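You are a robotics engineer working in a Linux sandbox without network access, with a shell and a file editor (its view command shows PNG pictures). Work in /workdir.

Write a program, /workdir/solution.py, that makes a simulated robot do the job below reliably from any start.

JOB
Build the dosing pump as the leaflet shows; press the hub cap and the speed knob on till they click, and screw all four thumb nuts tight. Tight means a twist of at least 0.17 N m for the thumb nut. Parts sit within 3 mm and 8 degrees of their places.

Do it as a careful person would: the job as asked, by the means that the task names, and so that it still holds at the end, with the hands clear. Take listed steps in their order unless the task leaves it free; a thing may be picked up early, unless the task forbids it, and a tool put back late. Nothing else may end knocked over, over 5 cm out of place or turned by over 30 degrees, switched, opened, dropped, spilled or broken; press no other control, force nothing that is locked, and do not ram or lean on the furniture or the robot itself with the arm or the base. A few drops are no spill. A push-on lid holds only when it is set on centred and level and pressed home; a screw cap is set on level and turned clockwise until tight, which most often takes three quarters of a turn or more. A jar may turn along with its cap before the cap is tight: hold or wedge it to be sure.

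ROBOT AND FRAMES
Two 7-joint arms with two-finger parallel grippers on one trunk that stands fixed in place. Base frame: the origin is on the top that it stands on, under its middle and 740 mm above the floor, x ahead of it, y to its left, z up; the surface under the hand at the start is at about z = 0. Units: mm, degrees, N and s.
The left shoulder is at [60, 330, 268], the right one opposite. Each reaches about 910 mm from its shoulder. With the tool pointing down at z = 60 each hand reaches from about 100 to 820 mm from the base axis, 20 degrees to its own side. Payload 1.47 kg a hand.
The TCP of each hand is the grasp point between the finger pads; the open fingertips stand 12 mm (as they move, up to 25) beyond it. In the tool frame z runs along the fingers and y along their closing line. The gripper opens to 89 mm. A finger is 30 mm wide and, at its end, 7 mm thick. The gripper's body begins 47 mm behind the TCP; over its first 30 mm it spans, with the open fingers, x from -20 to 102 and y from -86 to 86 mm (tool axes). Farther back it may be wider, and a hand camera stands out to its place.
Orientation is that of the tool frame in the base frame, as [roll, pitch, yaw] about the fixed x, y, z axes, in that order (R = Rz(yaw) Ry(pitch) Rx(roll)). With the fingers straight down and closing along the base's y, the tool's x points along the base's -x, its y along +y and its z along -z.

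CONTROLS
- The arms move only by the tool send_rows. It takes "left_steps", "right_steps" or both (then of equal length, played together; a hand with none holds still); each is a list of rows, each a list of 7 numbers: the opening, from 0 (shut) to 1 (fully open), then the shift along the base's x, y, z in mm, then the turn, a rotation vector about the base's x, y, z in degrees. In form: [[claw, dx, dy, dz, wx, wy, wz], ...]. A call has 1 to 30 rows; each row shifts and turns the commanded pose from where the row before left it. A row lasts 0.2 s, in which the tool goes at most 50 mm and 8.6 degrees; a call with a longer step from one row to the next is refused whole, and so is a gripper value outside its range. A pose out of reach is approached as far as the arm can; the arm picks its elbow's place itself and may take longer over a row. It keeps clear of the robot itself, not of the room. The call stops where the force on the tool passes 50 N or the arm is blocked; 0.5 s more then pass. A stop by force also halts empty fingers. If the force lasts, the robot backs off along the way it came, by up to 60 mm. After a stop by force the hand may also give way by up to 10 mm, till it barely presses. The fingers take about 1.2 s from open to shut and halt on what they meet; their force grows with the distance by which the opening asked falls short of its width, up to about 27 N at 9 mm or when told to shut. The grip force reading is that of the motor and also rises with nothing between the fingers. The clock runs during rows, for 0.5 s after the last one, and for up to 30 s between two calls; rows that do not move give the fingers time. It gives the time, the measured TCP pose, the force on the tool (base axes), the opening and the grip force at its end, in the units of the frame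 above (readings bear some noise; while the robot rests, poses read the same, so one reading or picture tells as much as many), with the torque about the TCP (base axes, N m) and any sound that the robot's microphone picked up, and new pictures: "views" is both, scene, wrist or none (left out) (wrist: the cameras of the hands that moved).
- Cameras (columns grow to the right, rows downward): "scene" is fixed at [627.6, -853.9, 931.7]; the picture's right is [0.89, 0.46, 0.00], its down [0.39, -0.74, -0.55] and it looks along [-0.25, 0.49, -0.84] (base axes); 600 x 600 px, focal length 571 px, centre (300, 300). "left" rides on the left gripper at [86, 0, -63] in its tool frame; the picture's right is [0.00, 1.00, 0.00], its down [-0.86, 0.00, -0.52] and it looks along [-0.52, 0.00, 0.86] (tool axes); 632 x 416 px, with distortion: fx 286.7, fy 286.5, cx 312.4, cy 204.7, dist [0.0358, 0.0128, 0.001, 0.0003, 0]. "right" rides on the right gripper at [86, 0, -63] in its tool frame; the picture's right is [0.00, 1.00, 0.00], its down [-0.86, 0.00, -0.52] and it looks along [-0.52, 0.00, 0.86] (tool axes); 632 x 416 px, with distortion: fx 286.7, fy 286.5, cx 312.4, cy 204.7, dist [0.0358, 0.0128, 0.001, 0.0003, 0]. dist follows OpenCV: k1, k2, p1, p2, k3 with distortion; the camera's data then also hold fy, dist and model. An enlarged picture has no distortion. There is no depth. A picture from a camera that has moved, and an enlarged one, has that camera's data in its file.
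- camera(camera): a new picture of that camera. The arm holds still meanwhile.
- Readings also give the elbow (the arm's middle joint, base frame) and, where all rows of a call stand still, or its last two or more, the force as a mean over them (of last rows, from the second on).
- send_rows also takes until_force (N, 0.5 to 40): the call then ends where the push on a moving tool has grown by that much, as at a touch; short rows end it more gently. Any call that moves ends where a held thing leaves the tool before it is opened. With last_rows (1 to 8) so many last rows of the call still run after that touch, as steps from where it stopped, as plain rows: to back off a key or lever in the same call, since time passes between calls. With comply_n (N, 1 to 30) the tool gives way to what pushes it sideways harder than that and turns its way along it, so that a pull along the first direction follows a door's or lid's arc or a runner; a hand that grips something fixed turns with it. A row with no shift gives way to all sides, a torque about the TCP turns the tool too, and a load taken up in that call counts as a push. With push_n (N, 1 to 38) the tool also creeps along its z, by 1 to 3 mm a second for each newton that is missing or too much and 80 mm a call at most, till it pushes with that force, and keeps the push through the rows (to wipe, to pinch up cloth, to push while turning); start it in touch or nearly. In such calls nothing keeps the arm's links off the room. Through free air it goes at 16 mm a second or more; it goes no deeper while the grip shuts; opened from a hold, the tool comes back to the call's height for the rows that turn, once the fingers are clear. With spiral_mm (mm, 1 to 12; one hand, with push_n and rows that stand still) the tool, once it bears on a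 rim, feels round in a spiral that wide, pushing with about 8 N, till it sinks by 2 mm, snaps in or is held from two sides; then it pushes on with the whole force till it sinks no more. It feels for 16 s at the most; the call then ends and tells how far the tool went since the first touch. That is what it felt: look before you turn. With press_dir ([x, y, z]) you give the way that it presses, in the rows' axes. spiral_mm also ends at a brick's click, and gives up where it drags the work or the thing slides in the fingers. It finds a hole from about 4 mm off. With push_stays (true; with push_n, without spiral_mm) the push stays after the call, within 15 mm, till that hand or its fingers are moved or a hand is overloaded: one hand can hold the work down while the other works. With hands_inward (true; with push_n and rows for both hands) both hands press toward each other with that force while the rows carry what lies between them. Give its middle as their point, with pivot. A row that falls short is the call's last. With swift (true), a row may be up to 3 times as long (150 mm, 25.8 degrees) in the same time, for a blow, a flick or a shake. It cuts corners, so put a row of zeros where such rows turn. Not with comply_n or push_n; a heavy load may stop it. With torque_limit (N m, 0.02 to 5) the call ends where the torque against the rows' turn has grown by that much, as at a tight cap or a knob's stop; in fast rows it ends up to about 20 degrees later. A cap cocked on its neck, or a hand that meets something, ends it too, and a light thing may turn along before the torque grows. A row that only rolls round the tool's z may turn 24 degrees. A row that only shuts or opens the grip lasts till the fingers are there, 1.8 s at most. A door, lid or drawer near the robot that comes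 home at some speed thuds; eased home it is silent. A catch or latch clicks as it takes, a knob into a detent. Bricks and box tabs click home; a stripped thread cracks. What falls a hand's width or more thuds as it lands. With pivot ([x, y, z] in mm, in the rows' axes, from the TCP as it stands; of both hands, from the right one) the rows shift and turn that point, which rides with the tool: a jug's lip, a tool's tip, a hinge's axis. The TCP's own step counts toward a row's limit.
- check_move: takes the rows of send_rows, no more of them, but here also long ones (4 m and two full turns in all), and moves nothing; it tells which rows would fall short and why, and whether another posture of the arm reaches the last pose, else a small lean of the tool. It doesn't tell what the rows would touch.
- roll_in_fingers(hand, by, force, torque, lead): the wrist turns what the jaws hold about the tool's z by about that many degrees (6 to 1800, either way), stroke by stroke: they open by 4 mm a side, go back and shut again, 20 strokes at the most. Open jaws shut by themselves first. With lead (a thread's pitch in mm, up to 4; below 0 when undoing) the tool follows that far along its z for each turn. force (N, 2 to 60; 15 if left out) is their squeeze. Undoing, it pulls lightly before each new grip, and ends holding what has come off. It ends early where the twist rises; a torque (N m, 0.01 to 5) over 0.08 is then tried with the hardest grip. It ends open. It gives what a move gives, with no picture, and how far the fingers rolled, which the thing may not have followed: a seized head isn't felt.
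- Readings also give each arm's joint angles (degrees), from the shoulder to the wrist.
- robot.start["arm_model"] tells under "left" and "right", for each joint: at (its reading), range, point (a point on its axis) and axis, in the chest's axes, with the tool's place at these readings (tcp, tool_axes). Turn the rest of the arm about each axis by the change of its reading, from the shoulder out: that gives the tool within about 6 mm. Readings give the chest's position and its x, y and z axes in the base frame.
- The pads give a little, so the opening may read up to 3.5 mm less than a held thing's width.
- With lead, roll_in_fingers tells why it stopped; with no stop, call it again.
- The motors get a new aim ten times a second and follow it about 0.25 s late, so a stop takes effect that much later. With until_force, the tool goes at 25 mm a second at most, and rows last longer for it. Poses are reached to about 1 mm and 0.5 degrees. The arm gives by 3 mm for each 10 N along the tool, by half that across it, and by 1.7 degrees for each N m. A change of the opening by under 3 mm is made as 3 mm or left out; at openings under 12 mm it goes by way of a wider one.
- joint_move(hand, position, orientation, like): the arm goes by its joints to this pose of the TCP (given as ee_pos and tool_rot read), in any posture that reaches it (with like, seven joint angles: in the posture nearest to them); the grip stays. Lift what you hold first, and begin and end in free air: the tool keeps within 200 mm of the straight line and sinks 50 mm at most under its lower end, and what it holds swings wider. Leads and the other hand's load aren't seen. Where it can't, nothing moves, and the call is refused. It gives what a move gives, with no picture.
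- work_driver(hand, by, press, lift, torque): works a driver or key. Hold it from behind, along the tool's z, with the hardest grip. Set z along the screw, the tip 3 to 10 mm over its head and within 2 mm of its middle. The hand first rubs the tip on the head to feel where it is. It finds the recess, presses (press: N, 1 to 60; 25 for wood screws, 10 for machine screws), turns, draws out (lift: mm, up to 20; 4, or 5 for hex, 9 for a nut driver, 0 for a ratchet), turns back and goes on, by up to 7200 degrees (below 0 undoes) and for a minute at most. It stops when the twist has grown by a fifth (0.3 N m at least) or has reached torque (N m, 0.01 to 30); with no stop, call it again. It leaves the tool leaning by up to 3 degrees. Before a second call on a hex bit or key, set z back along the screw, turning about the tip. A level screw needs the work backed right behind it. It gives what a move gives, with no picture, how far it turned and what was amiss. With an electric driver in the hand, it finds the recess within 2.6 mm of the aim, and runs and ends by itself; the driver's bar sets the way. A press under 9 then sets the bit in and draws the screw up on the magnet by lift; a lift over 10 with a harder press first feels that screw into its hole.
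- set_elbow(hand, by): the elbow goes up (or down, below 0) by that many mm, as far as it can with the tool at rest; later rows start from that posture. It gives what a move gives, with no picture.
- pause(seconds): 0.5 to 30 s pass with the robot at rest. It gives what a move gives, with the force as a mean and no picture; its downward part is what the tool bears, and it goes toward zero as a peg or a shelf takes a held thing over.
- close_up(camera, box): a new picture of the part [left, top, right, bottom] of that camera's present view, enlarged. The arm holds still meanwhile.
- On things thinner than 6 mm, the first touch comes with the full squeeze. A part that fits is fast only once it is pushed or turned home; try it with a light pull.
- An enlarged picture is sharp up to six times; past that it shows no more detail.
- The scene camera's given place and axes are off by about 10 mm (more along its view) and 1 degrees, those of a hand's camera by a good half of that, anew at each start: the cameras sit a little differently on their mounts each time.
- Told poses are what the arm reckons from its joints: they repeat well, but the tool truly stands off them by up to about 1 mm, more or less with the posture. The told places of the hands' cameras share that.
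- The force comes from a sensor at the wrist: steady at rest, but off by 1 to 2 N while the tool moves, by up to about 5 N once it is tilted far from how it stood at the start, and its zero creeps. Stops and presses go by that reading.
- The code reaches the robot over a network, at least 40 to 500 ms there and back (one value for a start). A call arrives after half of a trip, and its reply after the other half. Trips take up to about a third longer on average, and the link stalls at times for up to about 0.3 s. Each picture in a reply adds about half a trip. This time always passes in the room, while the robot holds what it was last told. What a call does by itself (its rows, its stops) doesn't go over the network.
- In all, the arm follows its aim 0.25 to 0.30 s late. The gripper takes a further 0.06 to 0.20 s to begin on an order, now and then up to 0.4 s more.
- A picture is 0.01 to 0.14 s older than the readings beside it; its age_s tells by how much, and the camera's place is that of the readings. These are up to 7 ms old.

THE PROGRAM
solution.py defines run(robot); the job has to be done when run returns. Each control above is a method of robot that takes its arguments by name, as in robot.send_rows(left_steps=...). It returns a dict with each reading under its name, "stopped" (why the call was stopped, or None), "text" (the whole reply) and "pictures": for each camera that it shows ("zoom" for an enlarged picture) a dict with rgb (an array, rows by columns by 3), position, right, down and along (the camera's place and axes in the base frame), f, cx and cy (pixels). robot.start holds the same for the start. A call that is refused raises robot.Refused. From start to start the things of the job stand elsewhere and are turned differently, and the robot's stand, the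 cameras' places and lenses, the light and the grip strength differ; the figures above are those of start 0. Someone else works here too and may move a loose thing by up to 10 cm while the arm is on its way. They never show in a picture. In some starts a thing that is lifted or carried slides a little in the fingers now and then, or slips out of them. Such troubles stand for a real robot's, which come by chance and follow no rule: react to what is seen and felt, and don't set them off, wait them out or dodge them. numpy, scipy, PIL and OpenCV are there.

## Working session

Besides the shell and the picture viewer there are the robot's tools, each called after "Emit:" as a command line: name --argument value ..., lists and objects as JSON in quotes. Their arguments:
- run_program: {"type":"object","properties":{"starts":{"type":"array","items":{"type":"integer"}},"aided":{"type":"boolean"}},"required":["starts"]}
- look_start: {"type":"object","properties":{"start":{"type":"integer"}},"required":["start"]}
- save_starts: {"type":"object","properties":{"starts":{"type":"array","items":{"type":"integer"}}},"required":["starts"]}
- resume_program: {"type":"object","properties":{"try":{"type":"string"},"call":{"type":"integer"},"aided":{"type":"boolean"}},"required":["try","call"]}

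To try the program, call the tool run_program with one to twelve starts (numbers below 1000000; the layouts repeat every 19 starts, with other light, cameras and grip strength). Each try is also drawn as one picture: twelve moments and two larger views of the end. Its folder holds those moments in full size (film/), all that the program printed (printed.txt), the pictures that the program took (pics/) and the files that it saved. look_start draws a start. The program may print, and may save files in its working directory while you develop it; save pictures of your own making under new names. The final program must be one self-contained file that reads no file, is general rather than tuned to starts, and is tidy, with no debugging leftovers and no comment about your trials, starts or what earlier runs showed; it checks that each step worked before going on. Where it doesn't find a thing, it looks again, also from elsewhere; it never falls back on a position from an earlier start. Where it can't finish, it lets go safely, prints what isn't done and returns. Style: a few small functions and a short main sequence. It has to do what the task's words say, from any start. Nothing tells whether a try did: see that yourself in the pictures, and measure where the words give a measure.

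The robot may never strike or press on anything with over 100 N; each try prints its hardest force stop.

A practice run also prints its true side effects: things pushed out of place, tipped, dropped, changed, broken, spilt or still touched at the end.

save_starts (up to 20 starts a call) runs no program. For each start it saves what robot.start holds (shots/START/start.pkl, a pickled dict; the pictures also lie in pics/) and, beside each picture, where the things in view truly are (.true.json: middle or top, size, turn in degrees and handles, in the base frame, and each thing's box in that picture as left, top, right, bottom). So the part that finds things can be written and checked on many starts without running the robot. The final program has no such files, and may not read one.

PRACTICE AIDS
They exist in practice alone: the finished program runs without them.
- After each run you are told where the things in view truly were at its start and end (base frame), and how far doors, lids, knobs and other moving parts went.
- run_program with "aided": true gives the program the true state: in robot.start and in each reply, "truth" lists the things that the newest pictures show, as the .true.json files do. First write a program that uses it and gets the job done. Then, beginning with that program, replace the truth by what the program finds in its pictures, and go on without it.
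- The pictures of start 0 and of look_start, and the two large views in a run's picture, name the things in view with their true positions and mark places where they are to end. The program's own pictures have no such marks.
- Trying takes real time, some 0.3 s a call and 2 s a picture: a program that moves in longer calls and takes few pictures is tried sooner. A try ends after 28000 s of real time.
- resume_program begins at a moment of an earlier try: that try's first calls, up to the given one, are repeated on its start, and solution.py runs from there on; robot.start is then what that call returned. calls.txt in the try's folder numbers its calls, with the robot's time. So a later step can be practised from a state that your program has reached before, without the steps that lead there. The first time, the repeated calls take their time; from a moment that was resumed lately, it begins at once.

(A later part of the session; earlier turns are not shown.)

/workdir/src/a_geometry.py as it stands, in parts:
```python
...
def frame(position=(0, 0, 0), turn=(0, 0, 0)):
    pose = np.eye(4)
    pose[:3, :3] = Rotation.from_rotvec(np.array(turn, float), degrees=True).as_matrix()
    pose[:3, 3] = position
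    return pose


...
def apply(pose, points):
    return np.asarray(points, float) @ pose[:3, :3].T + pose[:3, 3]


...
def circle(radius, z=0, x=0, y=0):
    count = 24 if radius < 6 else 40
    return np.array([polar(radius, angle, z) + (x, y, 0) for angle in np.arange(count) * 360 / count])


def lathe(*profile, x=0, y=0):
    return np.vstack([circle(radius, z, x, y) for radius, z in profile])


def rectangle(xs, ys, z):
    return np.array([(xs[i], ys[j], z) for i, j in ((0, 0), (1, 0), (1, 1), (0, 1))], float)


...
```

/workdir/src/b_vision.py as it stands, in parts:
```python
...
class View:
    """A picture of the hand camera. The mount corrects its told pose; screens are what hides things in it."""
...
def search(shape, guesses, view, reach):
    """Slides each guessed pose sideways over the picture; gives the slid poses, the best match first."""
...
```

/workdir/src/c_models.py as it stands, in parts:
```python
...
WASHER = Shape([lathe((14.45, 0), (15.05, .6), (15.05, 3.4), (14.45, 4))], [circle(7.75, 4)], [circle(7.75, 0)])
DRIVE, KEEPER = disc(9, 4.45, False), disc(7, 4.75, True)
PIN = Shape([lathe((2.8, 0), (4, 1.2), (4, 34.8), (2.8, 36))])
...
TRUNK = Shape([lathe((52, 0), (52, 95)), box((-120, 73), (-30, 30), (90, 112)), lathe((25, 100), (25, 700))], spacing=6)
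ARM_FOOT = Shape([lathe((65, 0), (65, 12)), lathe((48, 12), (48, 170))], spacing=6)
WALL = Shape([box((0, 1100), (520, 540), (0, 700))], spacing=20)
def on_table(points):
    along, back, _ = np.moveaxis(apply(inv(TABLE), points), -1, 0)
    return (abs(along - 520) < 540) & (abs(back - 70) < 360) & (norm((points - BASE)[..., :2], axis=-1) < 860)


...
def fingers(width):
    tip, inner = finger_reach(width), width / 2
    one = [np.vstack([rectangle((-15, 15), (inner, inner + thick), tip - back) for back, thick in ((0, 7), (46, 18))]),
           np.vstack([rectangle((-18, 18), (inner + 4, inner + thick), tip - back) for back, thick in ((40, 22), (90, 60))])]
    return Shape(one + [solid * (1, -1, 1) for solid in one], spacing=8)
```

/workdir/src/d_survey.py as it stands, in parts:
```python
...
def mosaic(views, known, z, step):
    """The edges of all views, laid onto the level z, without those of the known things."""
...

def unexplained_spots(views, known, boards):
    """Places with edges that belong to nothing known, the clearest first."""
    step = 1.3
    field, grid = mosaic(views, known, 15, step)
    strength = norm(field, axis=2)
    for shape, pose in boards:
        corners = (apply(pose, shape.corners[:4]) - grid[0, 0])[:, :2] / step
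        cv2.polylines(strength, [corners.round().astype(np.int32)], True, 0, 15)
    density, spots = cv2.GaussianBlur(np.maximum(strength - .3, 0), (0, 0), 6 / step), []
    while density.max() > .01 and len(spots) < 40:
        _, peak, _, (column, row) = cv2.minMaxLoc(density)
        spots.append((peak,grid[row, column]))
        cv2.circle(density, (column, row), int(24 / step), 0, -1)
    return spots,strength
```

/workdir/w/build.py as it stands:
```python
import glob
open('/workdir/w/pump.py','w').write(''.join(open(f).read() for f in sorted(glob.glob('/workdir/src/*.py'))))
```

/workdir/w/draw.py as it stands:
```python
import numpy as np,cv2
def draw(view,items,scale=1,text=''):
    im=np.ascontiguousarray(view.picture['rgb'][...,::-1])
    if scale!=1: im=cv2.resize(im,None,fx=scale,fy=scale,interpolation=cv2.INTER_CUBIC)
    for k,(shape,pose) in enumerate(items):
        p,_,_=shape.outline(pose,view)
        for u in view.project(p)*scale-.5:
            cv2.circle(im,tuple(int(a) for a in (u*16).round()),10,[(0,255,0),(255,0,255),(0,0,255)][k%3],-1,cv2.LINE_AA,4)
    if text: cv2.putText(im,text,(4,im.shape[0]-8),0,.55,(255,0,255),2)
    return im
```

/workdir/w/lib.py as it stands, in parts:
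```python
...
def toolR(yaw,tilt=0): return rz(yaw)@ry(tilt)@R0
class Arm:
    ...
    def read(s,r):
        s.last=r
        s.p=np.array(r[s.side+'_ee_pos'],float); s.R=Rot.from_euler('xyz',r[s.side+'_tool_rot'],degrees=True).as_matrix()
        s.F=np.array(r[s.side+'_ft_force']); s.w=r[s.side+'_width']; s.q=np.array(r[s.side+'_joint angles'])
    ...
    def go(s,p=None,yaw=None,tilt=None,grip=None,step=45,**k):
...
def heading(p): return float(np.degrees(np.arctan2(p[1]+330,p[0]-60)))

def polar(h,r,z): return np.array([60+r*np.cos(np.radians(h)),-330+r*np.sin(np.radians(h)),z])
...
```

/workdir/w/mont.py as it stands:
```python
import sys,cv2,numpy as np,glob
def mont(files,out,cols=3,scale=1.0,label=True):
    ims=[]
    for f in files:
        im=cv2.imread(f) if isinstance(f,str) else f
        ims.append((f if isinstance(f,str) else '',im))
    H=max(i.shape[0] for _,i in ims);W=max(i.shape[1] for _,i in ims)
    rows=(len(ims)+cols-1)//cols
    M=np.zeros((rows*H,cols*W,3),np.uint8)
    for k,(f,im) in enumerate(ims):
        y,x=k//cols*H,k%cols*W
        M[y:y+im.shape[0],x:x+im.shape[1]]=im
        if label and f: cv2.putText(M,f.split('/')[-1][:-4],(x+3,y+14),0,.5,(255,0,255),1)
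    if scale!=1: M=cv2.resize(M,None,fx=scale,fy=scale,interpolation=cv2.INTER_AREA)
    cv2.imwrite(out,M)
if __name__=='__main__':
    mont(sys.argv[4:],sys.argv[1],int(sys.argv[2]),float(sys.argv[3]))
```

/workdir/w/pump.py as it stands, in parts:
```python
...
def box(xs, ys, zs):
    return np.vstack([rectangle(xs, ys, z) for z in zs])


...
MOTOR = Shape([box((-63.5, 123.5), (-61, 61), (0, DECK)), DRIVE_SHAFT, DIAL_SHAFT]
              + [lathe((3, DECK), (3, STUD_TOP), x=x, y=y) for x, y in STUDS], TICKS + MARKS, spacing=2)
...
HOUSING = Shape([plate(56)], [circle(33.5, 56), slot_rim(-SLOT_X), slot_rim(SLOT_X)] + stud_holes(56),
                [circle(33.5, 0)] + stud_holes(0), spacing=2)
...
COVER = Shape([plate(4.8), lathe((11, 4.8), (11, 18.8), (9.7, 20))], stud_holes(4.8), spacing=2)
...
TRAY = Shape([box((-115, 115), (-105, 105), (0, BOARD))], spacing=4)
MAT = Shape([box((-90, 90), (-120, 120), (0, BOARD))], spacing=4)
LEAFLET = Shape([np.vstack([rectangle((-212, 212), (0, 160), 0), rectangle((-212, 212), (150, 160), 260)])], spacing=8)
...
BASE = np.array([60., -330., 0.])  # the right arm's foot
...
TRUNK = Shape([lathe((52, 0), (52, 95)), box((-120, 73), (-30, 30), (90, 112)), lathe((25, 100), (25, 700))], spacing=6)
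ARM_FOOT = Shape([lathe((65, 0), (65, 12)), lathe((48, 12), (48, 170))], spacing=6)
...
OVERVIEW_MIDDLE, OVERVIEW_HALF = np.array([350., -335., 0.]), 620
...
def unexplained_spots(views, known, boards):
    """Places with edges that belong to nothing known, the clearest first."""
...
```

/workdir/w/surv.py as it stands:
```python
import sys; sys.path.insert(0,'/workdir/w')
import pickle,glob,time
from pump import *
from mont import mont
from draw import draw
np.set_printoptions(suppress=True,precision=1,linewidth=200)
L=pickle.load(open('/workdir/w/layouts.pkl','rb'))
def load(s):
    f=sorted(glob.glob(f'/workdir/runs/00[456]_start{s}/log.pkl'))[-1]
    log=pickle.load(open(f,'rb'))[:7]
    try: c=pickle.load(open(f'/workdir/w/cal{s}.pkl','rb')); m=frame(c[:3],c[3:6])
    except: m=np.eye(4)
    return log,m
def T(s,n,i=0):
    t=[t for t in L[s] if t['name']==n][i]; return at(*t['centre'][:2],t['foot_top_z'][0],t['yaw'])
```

```bash
cd /workdir; cat > w/t_spot.py <<'E'
import sys; sys.path.insert(0,'/workdir/w')
from surv import *
ims=[]
for s in map(int,sys.argv[1:]):
    log,m=load(s); t=time.time()
    V=[View(e['pic'],m,[(fingers(89),frame(e['p'])@np.block([[e['R'],np.zeros((3,1))],[np.zeros((1,3)),1]]))]) for e in log]
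    lf,r=pickle.load(open(f'w/large{s}.pkl','rb'))
    known=[(TRUNK,np.eye(4)),(ARM_FOOT,frame(BASE)),(LEAFLET,lf),(MOTOR,r['pump motor']),(HOUSING,r['track housing']),(COVER,r['pump cover'])]
    spots,st=unexplained_spots(V,known,[(TRAY,r['tray']),(MAT,r['mat'])])
    parts=[t for t in L[s] if t['size'][0]<60]
    S=np.array([p for _,p in spots]); txt=[]; used=np.zeros(len(S),bool)
    for p in parts:
        d=norm(S[:,:2]-p['centre'][:2],axis=1); used|=d<p['size'][0]/2+14
        if p['size'][0]<50: txt.append((spots[d.argmin()][0] if d.min()<20 else 0,p['name'][-6:],d.min()))
    print(s,len(S),'weak',[(round(a,3),b,round(c)) for a,b,c in sorted(txt)[:3]],'other',[round(spots[i][0],3) for i in np.where(~used)[0]],round(time.time()-t,1))
    im=cv2.cvtColor((st*255).astype(np.uint8),cv2.COLOR_GRAY2BGR)
    for (pk,p),u in zip(spots,used): cv2.circle(im,tuple(int(a) for a in (p-OVERVIEW_MIDDLE)[:2]/1.3+476),16,(0,255,0) if u else (0,0,255),1)
    for p in parts: cv2.circle(im,tuple(int(a) for a in (p['centre']-OVERVIEW_MIDDLE)[:2]/1.3+476),2,(255,0,255),-1)
    ims.append(cv2.warpAffine(im[::-1],cv2.getRotationMatrix2D((476,476),45,1),(953,953))[150:750])
if len(ims)<=6: mont(ims,'w/m1.png',2,.9)
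E
python3 w/t_spot.py $(seq 0 18); python3 w/t_spot.py 3 7 12 8 >/dev/null
```

```text
0 40 weak [(0, 'er pin', 75), (0, 'er pin', 96), (0, 'er pin', 113)] other [0.302, 0.298, 0.288, 0.266, 0.26, 0.256, 0.255, 0.252, 0.251, 0.248, 0.245, 0.245, 0.244, 0.241, 0.24, 0.238, 0.237, 0.233, 0.232, 0.23, 0.227, 0.226, 0.223, 0.218, 0.217, 0.213, 0.212] 2.1
1 40 weak [(0, 'er pin', 46), (0, 'er pin', 86), (0.13, 'er pin', 4)] other [0.308, 0.265, 0.226, 0.21, 0.199, 0.191, 0.165, 0.163, 0.151, 0.145, 0.145, 0.137, 0.136, 0.136] 1.9
2 40 weak [(0, 'er pin', 60), (0, 'er pin', 73), (0, 'er pin', 85)] other [0.305, 0.291, 0.272, 0.251, 0.231, 0.22, 0.198, 0.196, 0.185, 0.177, 0.167, 0.158, 0.132, 0.117] 1.9
3 40 weak [(0, 'er pin', 55), (0, 'er pin', 55), (0, 'er pin', 72)] other [0.347, 0.328, 0.306, 0.29, 0.269, 0.267, 0.25, 0.239, 0.234, 0.23, 0.227, 0.225, 0.222, 0.213, 0.212, 0.211, 0.207, 0.205, 0.202, 0.193, 0.19, 0.189, 0.189, 0.184, 0.179, 0.178, 0.178, 0.173, 0.172] 1.9
4 40 weak [(0, 'er pin', 61), (0, 'er pin', 82), (0, 'er pin', 95)] other [0.326, 0.264, 0.256, 0.252, 0.252, 0.244, 0.24, 0.238, 0.228, 0.222, 0.22, 0.209, 0.196, 0.192, 0.191, 0.189, 0.169, 0.16, 0.148] 1.9
5 40 weak [(0, 'er pin', 88), (0, 'er pin', 98), (0, 'er pin', 113)] other [0.35, 0.326, 0.319, 0.319, 0.301, 0.3, 0.257, 0.247, 0.245, 0.242, 0.242, 0.24, 0.239, 0.236, 0.236, 0.234, 0.232, 0.231, 0.231, 0.229, 0.227, 0.227, 0.225, 0.22, 0.219, 0.218, 0.217, 0.214] 2.0
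6 40 weak [(0, 'er pin', 38), (0, 'er pin', 40), (0, 'er pin', 51)] other [0.243, 0.239, 0.234, 0.212, 0.202, 0.192, 0.186, 0.172, 0.147, 0.145, 0.139, 0.137, 0.134, 0.132, 0.125, 0.117, 0.114] 1.9
7 40 weak [(0, 'd knob', 34), (0, 'er pin', 65), (0, 'er pin', 81)] other [0.307, 0.303, 0.293, 0.264, 0.26, 0.255, 0.252, 0.243, 0.243, 0.239, 0.238, 0.237, 0.234, 0.221, 0.217, 0.213, 0.21, 0.207, 0.202, 0.202, 0.199, 0.198, 0.197, 0.195, 0.191, 0.185, 0.185, 0.171] 1.8
8 40 weak [(0, 'er pin', 48), (0, 'er pin', 49), (0, 'er pin', 58)] other [0.303, 0.285, 0.273, 0.263, 0.243, 0.23, 0.214, 0.196, 0.191, 0.185, 0.177, 0.171, 0.169, 0.166, 0.166, 0.16, 0.158, 0.156] 1.8
9 40 weak [(0, 'er pin', 57), (0, 'er pin', 74), (0, 'er pin', 94)] other [0.338, 0.337, 0.294, 0.245, 0.224, 0.192, 0.184, 0.179, 0.178, 0.176, 0.166, 0.164, 0.163, 0.158, 0.148, 0.147, 0.146, 0.142, 0.135, 0.133] 1.8
10 40 weak [(0, 'er pin', 77), (0, 'er pin', 97), (0, 'er pin', 99)] other [0.325, 0.323, 0.275, 0.226, 0.221, 0.218, 0.181, 0.172, 0.172, 0.167, 0.167, 0.16, 0.156, 0.155, 0.151, 0.15, 0.142] 1.8
11 40 weak [(0, 'er pin', 44), (0, 'er pin', 46), (0, 'er pin', 55)] other [0.271, 0.265, 0.256, 0.248, 0.207, 0.201, 0.194, 0.192, 0.166, 0.147] 1.9
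12 40 weak [(0, 'er pin', 43), (0, 'er pin', 44), (0, 'er pin', 55)] other [0.339, 0.337, 0.235, 0.23, 0.213, 0.212, 0.206, 0.184, 0.177, 0.172, 0.169, 0.155, 0.153, 0.152] 1.8
13 40 weak [(0, 'er pin', 31), (0, 'er pin', 48), (0, 'itting', 173)] other [0.276, 0.265, 0.256, 0.187, 0.182, 0.182, 0.176, 0.144, 0.141, 0.141, 0.135] 1.8
14 40 weak [(0, 'er pin', 28), (0, 'er pin', 43), (0, 'er pin', 57)] other [0.273, 0.255, 0.195, 0.184, 0.177, 0.15, 0.129, 0.121, 0.118] 1.8
15 40 weak [(0, 'er pin', 44), (0, 'er pin', 48), (0, 'er pin', 55)] other [0.288, 0.283, 0.254, 0.254, 0.252, 0.25, 0.247, 0.245, 0.213, 0.207, 0.2, 0.197, 0.189, 0.184] 1.9
16 40 weak [(0, 'er pin', 65), (0, 'er pin', 82), (0, 'er pin', 97)] other [0.341, 0.302, 0.289, 0.287, 0.286, 0.278, 0.277, 0.25, 0.241, 0.237, 0.229, 0.217, 0.207, 0.195, 0.194, 0.19, 0.184, 0.182, 0.177, 0.166, 0.163, 0.158] 1.9
17 40 weak [(0, 'er pin', 45), (0, 'er pin', 46), (0, 'er pin', 58)] other [0.338, 0.256, 0.248, 0.237, 0.223, 0.202, 0.201, 0.191, 0.19, 0.181, 0.18, 0.166, 0.16, 0.144, 0.141, 0.137] 1.9
18 40 weak [(0, 'er pin', 49), (0.138, 'er pin', 3), (0.141, 'er pin', 1)] other [0.265, 0.236, 0.228, 0.228, 0.222, 0.159, 0.148, 0.144, 0.134, 0.119, 0.118] 2.0
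```

View /workdir/w/m1.png

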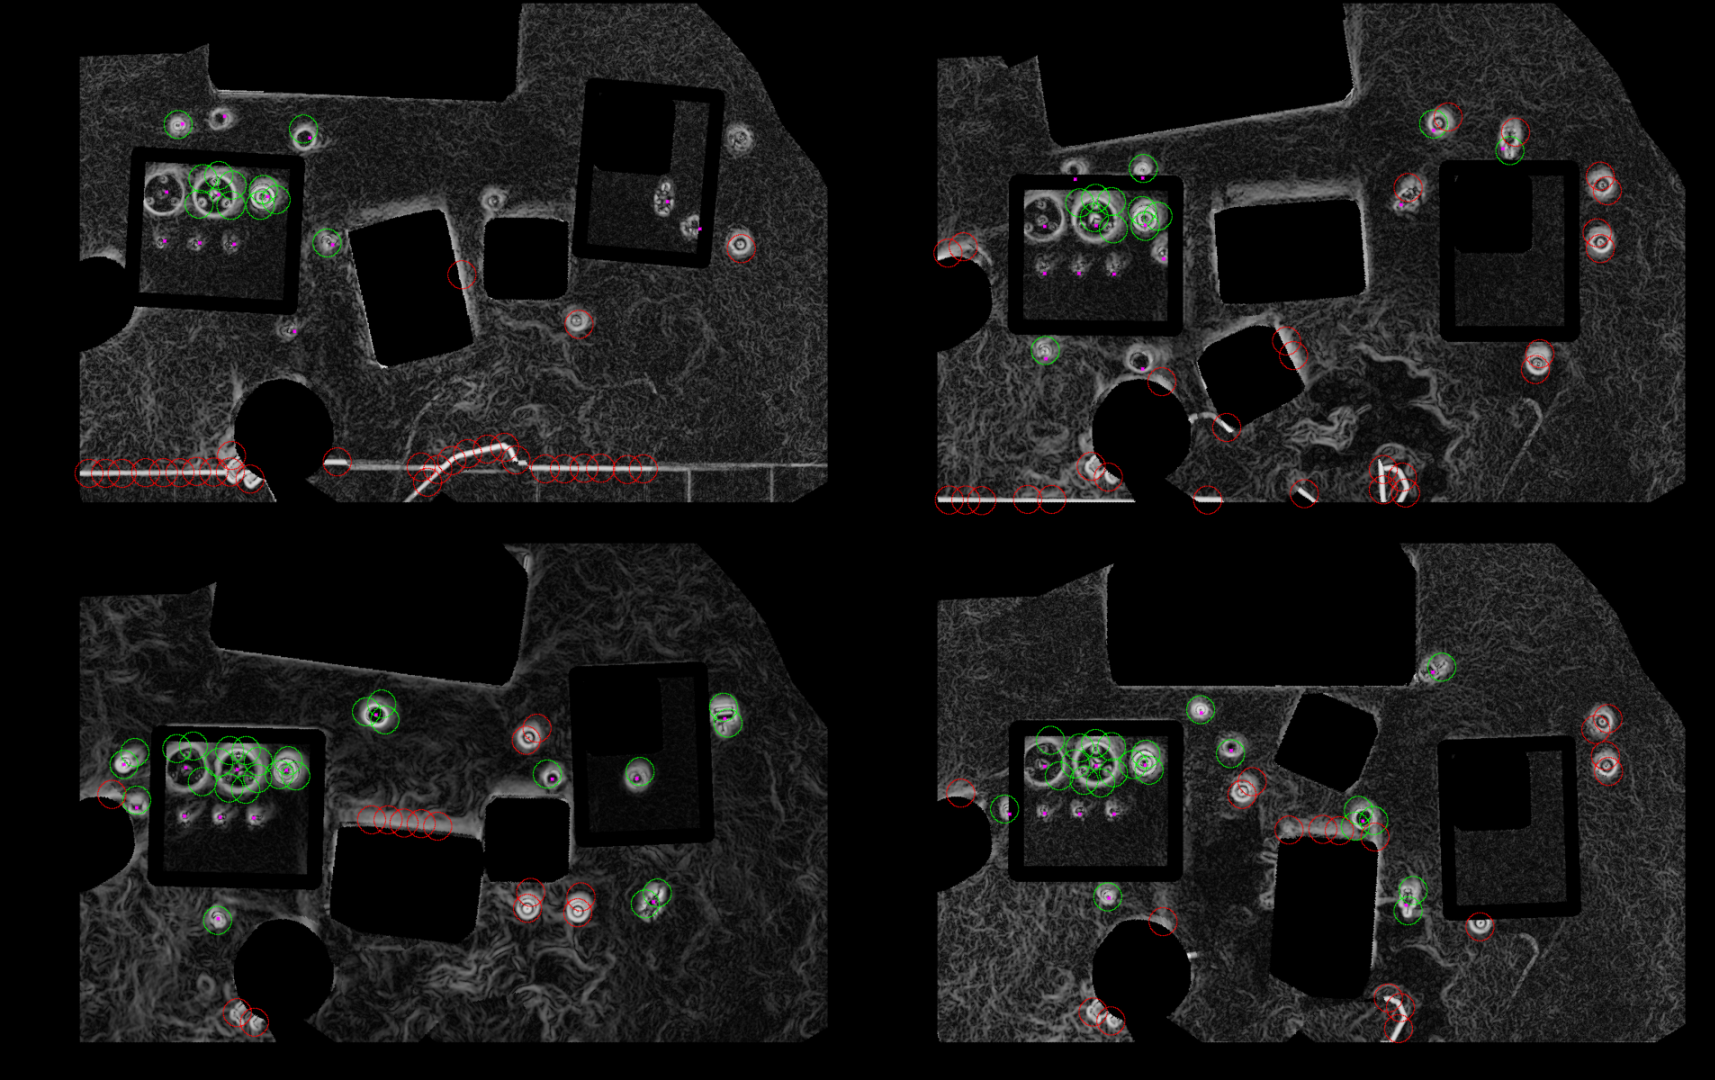

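```bash
cd /workdir; python3 - <<'E'
s=open('src/d_survey.py').read()
a=s.index('def unexplained_spots')
s=s[:a]+'''def unexplained_spots(views, known, boards):
    """Places with closed outlines that belong to nothing known, the clearest first."""
    step = 1.3
    field, grid = mosaic(views, known, 15, step)
    field *= np.maximum(1 - .35 / (norm(field, axis=2, keepdims=True) + 1e-6), 0)
    for shape, pose in boards:
        for corner in apply(pose, shape.corners[:4]):
            field[norm((grid - corner)[..., :2], axis=2) < 14] = 0
    edges, straight = (cv2.GaussianBlur(part, (0, 0), 8 / step) for part in (norm(field, axis=2), field))
    clarity, spots = edges - norm(straight, axis=2), []
    while clarity.max() > .005 and len(spots) < 30:
        _, peak, _, (column, row) = cv2.minMaxLoc(clarity)
        spots.append((peak,grid[row, column]))
        cv2.circle(clarity, (column, row), int(24 / step), 0, -1)
    return spots,norm(field,axis=2)

'''
open('src/d_survey.py','w').write(s)
s=open('src/c_models.py').read()
s=s.replace("rectangle((-18, 18), (inner + 4, inner + thick), tip - back) for back, thick in ((40, 22), (90, 60))","rectangle((-20, 20), (inner, inner + thick), tip - back) for back, thick in ((38, 40), (90, 60))")
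s=s.replace("lathe((48, 12), (48, 170))]","lathe((48, 12), (48, 170)), box((-100, 0), (-30, 30), (0, 80))]")
s=s.replace("(abs(back - 70) < 360)","(abs(back - 95) < 335)")
open('src/c_models.py','w').write(s)
s=open('w/t_spot.py').read()
s=s.replace("    spots,st=","    known+=[(sh,T(s,n)) for sh,n in ((WASHER,'thrust washer'),(KEEPER,'keeper disc'),(DRIVE,'drive disc'))]+[(PIN,T(s,'roller pin',i)) for i in range(3)]\n    spots,st=")
s=s.replace("t['size'][0]<60]","t['size'][0]<29 and 'pin' not in t['name']]")
s=s.replace("[round(spots[i][0],3) for i in np.where(~used)[0]]","[round(spots[i][0],3) for i in np.where(~used)[0]][:10],'nuts',sum('nut' in p['name'] for p in parts)")
open('w/t_spot.py','w').write(s)
E
python3 w/build.py; python3 w/t_spot.py $(seq 0 18); python3 w/t_spot.py 3 7 13 5 >/dev/null
```

```text
0 30 weak [(0.086, 'itting', 16), (0.12, 'd knob', 7), (0.121, 'mb nut', 3)] other [0.207, 0.176, 0.157, 0.051, 0.039, 0.037, 0.037, 0.037, 0.037, 0.035] nuts 1 2.4
1 30 weak [(0.04, 'itting', 9), (0.08, 'd knob', 10), (0.081, 'itting', 13)] other [0.158, 0.077, 0.043, 0.04, 0.04, 0.038, 0.036, 0.035] nuts 3 2.7
2 30 weak [(0.036, 'itting', 14), (0.061, 'itting', 13), (0.081, 'roller', 6)] other [0.224, 0.154, 0.142, 0.068, 0.049, 0.048, 0.039, 0.036, 0.036, 0.035] nuts 1 2.5
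3 30 weak [(0.026, 'roller', 7), (0.064, 'itting', 13), (0.084, 'ub cap', 2)] other [0.163, 0.146, 0.091, 0.09, 0.083, 0.08, 0.041, 0.041, 0.037, 0.035] nuts 0 2.5
4 30 weak [(0.069, 'itting', 9), (0.085, 'd knob', 13), (0.111, 'itting', 13)] other [0.176, 0.174, 0.169, 0.101, 0.052, 0.049, 0.042, 0.04, 0.039, 0.038] nuts 1 2.5
5 30 weak [(0.066, 'itting', 10), (0.099, 'roller', 9), (0.101, 'itting', 15)] other [0.204, 0.197, 0.183, 0.163, 0.08, 0.067, 0.056, 0.052, 0.051, 0.05] nuts 0 2.0
6 30 weak [(0, 'itting', 20), (0.04, 'd knob', 7), (0.055, 'itting', 12)] other [0.153, 0.12, 0.063, 0.044, 0.039, 0.038, 0.033, 0.032, 0.031, 0.026] nuts 1 2.1
7 30 weak [(0.041, 'itting', 9), (0.043, 'itting', 12), (0.072, 'd knob', 11)] other [0.19, 0.179, 0.131, 0.105, 0.078, 0.07, 0.064, 0.058, 0.054, 0.053] nuts 1 2.0
8 30 weak [(0.09, 'ub cap', 8), (0.094, 'itting', 9), (0.096, 'd knob', 10)] other [0.227, 0.216, 0.158, 0.137, 0.132, 0.085, 0.061, 0.053, 0.047, 0.045] nuts 0 2.1
9 30 weak [(0.072, 'itting', 13), (0.09, 'd knob', 6), (0.1, 'itting', 9)] other [0.212, 0.182, 0.168, 0.116, 0.065, 0.054, 0.053, 0.047, 0.043, 0.043] nuts 0 2.0
10 30 weak [(0.083, 'itting', 6), (0.098, 'roller', 4), (0.101, 'd knob', 5)] other [0.181, 0.14, 0.119, 0.082, 0.069, 0.057, 0.055, 0.04, 0.039, 0.039] nuts 1 1.9
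11 30 weak [(0.053, 'itting', 10), (0.108, 'd knob', 9), (0.108, 'itting', 11)] other [0.193, 0.183, 0.093, 0.088, 0.081, 0.073, 0.045, 0.036, 0.033, 0.03] nuts 2 2.0
12 30 weak [(0.073, 'itting', 15), (0.082, 'mb nut', 1), (0.098, 'roller', 9)] other [0.266, 0.248, 0.179, 0.069, 0.059, 0.052, 0.049, 0.041, 0.035, 0.034] nuts 1 1.9
13 30 weak [(0.053, 'itting', 15), (0.073, 'd knob', 8), (0.085, 'itting', 10)] other [0.204, 0.048, 0.045, 0.044, 0.037, 0.027, 0.027, 0.025, 0.025, 0.025] nuts 3 1.9
14 30 weak [(0.025, 'ub cap', 10), (0.063, 'itting', 16), (0.071, 'itting', 13)] other [0.047, 0.035, 0.035, 0.034, 0.033, 0.03, 0.025, 0.024] nuts 4 1.9
15 30 weak [(0.074, 'itting', 7), (0.076, 'mb nut', 6), (0.081, 'ub cap', 9)] other [0.115, 0.077, 0.051, 0.044, 0.035, 0.034, 0.033, 0.032, 0.029, 0.029] nuts 4 1.8
16 30 weak [(0, 'itting', 20), (0.05, 'roller', 4), (0.096, 'd knob', 11)] other [0.215, 0.206, 0.169, 0.164, 0.075, 0.068, 0.055, 0.053, 0.053, 0.048] nuts 0 1.8
17 30 weak [(0.069, 'itting', 16), (0.075, 'itting', 16), (0.094, 'ub cap', 7)] other [0.252, 0.197, 0.146, 0.14, 0.098, 0.054, 0.044, 0.041, 0.039, 0.038] nuts 0 1.8
18 30 weak [(0.041, 'itting', 12), (0.098, 'd knob', 6), (0.114, 'mb nut', 6)] other [0.179, 0.167, 0.163, 0.083, 0.066, 0.066, 0.057, 0.038, 0.037, 0.035] nuts 1 1.9
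```

View /workdir/w/m1.png

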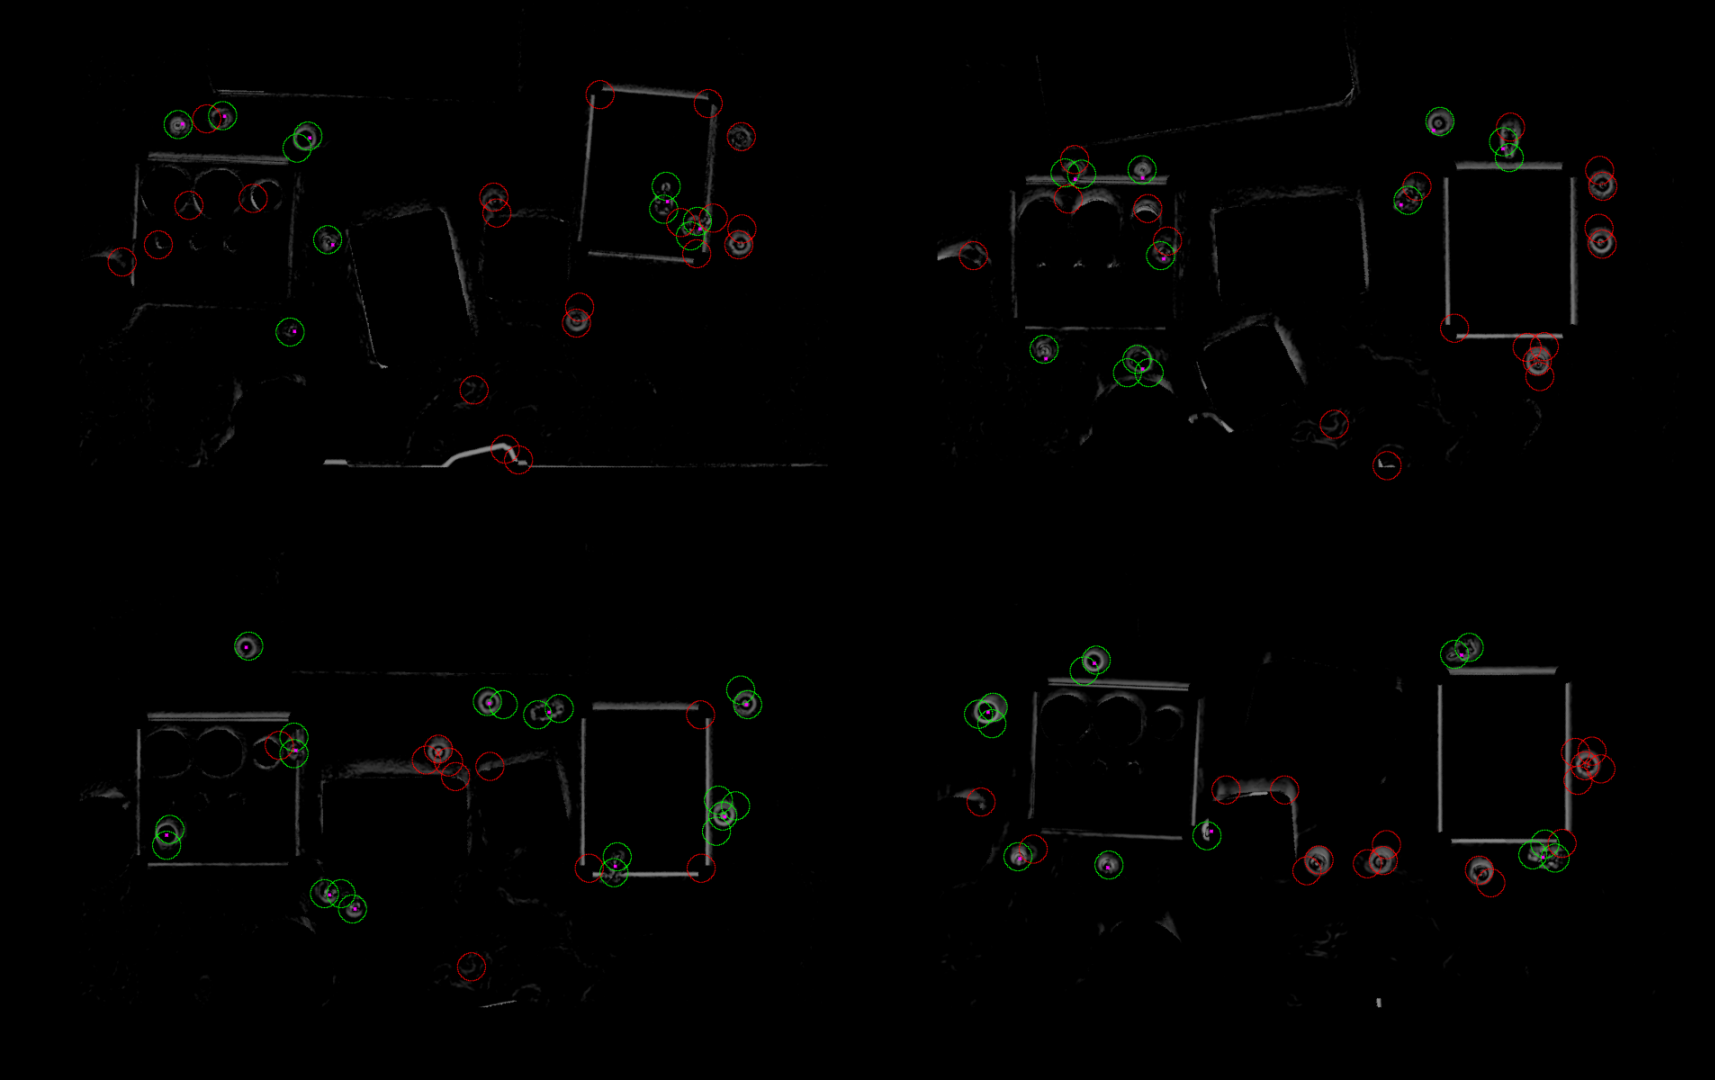

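```bash
cd /workdir; cat > solution.py <<'E'
import sys; sys.path.insert(0,'/workdir/w')
from lib import *
def run(robot):
    sys.stdout=open("log.txt","w",buffering=1)
    l=Arm(robot,'left'); l.go([l.p[0],l.p[1],400]); l.go([230,170,560])
    a=Arm(robot)
    a.go([a.p[0],a.p[1],380]); a.go(polar(0,400,300),180,0)
    def chk(P,yaw,tilt):
        R=toolR(yaw,tilt); h=heading(P); pre=np.array(P)-R[:,2]*70
        r0=np.hypot(pre[0]-60,pre[1]+330)
        path=[(polar(h*t,400+(max(r0,250)-400)*t,300+(pre[2]+40-300)*t),180+(yaw-180)*t,tilt*t) for t in (.33,.66,1)]+[(pre,yaw,tilt),(np.array(P),yaw,tilt)]
        rows=[];p,Rp=a.p,a.R
        for q,y,t in path:
            Rn=toolR(y,t); rows.append([.4,*map(float,q-p),*map(float,Rot.from_matrix(Rn@Rp.T).as_rotvec(degrees=True))]); p,Rp=q,Rn
        return robot.check_move(right_steps=rows)
    t=time.time()
    for P,y,ti in (([400,-300,35],180,0),([860,-330,35],180,0),([79,-9,35],266,0),([60,-230,35],270,0)):
        r=chk(P,y,ti); print({k:v for k,v in r.items()})
    print(time.time()-t)
    def ok(r): return '.' if 'short' not in r['text'].lower() or 'no row' in r['text'].lower() else 'x'
    out={}
    for name,P in (('r95',polar(60,95,30)),('r125',polar(60,125,30)),('r160',polar(20,160,30)),('r160hi',polar(0,160,190)),('r200hi',polar(0,200,190)),('trunk',np.array([79,-9,28])),('trunk2',np.array([110,48,30])),('far',polar(-20,780,28)),('st',polar(-45,480,20))):
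        for ti in (-25,-12,0,12,25,45,68):
            for rel in (20,60,100,140,180,220,260,300,335):
                out[name,ti,rel]=chk(P,heading(P)+rel,ti)['text']
    pickle.dump(out,open('chk.pkl','wb'))
E
```

```text
(no output)
```

Emit:
run_program --starts '[12]'

```text
start 12: the program ran to its end; ended at 189 s after 575 calls; force stops 0; side effects: none; picture: runs/010_start12/film.png
truly, at the start (base frame, mm): pump motor middle [280.0, -359.0, 69.0], turned 128.0 degrees; thrust washer middle [270.0, -124.0, 22.0], turned -46.0 degrees; drive disc middle [170.0, -19.0, 25.0], turned -46.0 degrees; roller pin middle [119.0, -67.0, 22.0], turned -46.0 degrees; roller middle [110.0, 48.0, 10.0], turned 27.0 degrees; roller pin middle [154.0, -104.0, 22.0], turned -46.0 degrees; roller pin middle [188.0, -140.0, 22.0], turned -46.0 degrees; roller middle [49.0, -206.0, 10.0], turned -110.0 degrees; keeper disc middle [221.0, -73.0, 24.0], turned -46.0 degrees; track housing middle [447.0, -441.0, 28.0], turned -46.0 degrees; inlet fitting middle [771.0, -519.0, 9.0], turned -130.0 degrees; outlet fitting middle [511.0, -634.0, 15.0], turned 105.0 degrees; pump cover middle [668.0, -413.0, 30.0], turned -42.0 degrees; hub cap middle [533.0, -404.0, 7.0], turned 174.0 degrees; speed knob middle [418.0, -159.0, 9.0], turned 172.0 degrees; thumb nut middle [620.0, -490.0, 20.0], turned -46.0 degrees
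truly, at the end (base frame, mm): pump motor middle [280.0, -359.0, 69.0], turned 128.0 degrees; thrust washer middle [270.0, -124.0, 22.0], turned -46.0 degrees; drive disc middle [170.0, -19.0, 25.0], turned -46.0 degrees; roller pin middle [119.0, -67.0, 22.0], turned -46.0 degrees; roller middle [110.0, 48.0, 10.0], turned 27.0 degrees; roller pin middle [154.0, -104.0, 22.0], turned -46.0 degrees; roller pin middle [188.0, -140.0, 22.0], turned -46.0 degrees; roller middle [49.0, -206.0, 10.0], turned -110.0 degrees; keeper disc middle [221.0, -73.0, 24.0], turned -46.0 degrees; track housing middle [447.0, -441.0, 28.0], turned -46.0 degrees; inlet fitting middle [771.0, -519.0, 9.0], turned -130.0 degrees; outlet fitting middle [511.0, -634.0, 15.0], turned 105.0 degrees; pump cover middle [668.0, -413.0, 30.0], turned -42.0 degrees; hub cap middle [533.0, -404.0, 7.0], turned 174.0 degrees; speed knob middle [418.0, -159.0, 9.0], turned 172.0 degrees; thumb nut middle [424.0, -566.0, 8.0], turned -24.0 degrees
```

```bash
cd /workdir; cut -c1-900 runs/010_start12/log.txt | tail -6; python3 - <<'E'
import pickle,re,collections
o=pickle.load(open('runs/010_start12/chk.pkl','rb'))
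c=collections.Counter(re.sub(r'-?[\d.]+','#',t)[:330] for t in o.values())
for t,n in c.most_common(8): print(n,t)
E
```

```text
go [ 460. -330.  300.] 180 0 n 25 err [-1.1  0.7  0. ] [-0.2  0.1  0. ] F [0.1 0.  0.1] w 88.9 q [-12.5 -15.8  11.1 121.    2.9  74.6  -2.5] rt 2.4 t 11.1 
{'stopped': None, 'text': 'every row is in reach', 'every row is in reach': '', 'pictures': {}}
{'stopped': None, 'text': 'right hand would fall short: row 3, 4, 5 (row 3: the arm is stretched; short by 102.0 mm and 0.0 degrees; no clear posture reaches the last pose from here)', 'right hand would fall short': 'row 3, 4, 5 (row 3: the arm is stretched; short by 102.0 mm and 0.0 degrees; no clear posture reaches the last pose from here)', 'pictures': {}}
{'stopped': None, 'text': "right hand would fall short: row 4, 5 (row 4: the arm would meet the robot's body; short by 30.0 mm and 0.0 degrees; no clear posture reaches the last pose from here)", 'right hand would fall short': "row 4, 5 (row 4: the arm would meet the robot's body; short by 30.0 mm and 0.0 degrees; no clear posture reaches the last pose from here)", 'pictures': {}}
{'stopped': None, 'text': 'right hand would fall short: row 4, 5 (row 4: joint 2, 4 at its end (1 is at the shoulder); short by 31.0 mm and 0.0 degrees; no clear posture reaches the last pose from here; it does with the tool turned by [-21.0, -21.0, 0.0] degrees about the base axes)', 'right hand would fall short': 'row 4, 5 (row 4: joint 2, 4 at its end (1 is at the shoulder); short by 31.0 mm and 0.0 degrees; no clear posture reaches the last pose from here; it does with the tool turned by [-21.0, -21.0, 0.0] degrees about the base axes)', 'pictures': {}}
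1.689720869064331
271 every row is in reach
48 right hand would fall short: row #, # (row #: the arm would meet the robot's body; short by # mm and # degrees; no clear posture reaches the last pose from here)
26 right hand would fall short: row # (row #: the arm would meet the robot's body; short by # mm and # degrees; no clear posture reaches the last pose from here; it does with the tool turned by [#, #, #] degrees about the base axes)
24 right hand would fall short: row # (row #: the arm would meet the robot's body; short by # mm and # degrees; no clear posture reaches the last pose from here)
23 right hand would fall short: row #, #, # (row #: the arm is stretched; short by # mm and # degrees; no clear posture reaches the last pose from here; it does with the tool turned by [#, #, #] degrees about the base axes)
21 right hand would fall short: row #, # (row #: the arm would meet the robot's body; short by # mm and # degrees; no clear posture reaches the last pose from here; it does with the tool turned by [#, #, #] degrees about the base axes)
19 right hand would fall short: row #, #, # (row #: the arm is stretched; short by # mm and # degrees; no clear posture reaches the last pose from here)
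17 right hand would fall short: row #, # (row #: joint #, # at its end (# is at the shoulder); short by # mm and # degrees; no clear posture reaches the last pose from here)
```

```bash
cd /workdir; python3 - <<'E'
import pickle,re,collections
o=pickle.load(open('runs/010_start12/chk.pkl','rb'))
def c(t):
    if 'every row' in t: return '.'
    r=re.search(r'row (\d)',t).group(1)
    k='b' if 'body' in t else 's' if 'stretched' in t else 'j'
    return k.upper() if r=='5' else k
names=list(dict.fromkeys(k[0] for k in o))
print('     '+''.join('%-11s'%n for n in names))
for ti in (-25,-12,0,12,25,45,68):
    print('%4d '%ti+'  '.join(''.join(c(o[n,ti,r]) for r in (20,60,100,140,180,220,260,300,335)) for n in names))
E
```

```text
     r95        r125       r160       r160hi     r200hi     trunk      trunk2     far        st         
 -25 jjbB.Bbbj  jjB...Bbj  bj.....bj  bB......b  b........  B..Bbbbbb  B......b.  .SsssssS.  .........
 -12 bjbbJJbjj  bjbBBJbjj  jjB....Jj  b.......B  .........  B..BbbbBb  .......b.  Sssssssss  .........
   0 bjbjjjbjj  bjbjjjbjj  jJJJJJJJb  B........  .........  b..BbBbBb  .......B.  sssssssss  .........
  12 bjbjjjbbb  bJbjjjbBb  ..Jjjjb..  .........  .........  bBbbbBBBB  .........  ssssSssss  .........
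  25 bBbjjjbbb  B.bjjjbB.  ..BjjjB..  ....b....  .........  bbbbbB.BB  .Bb.B....  sss...sss  .........
  45 .BbjjbbBB  .bBjjbbB.  ..BjjjB..  ...bjb...  ...bjJ...  jbbbjB.BB  jbbbB....  sss...sss  .........
  68 .bbjjbbBB  .bbjjbbB.  ...jjbB..  ...bjb...  ...bjb...  jbbjjb.BB  jjbbb....  sss...sss  s.......s
```

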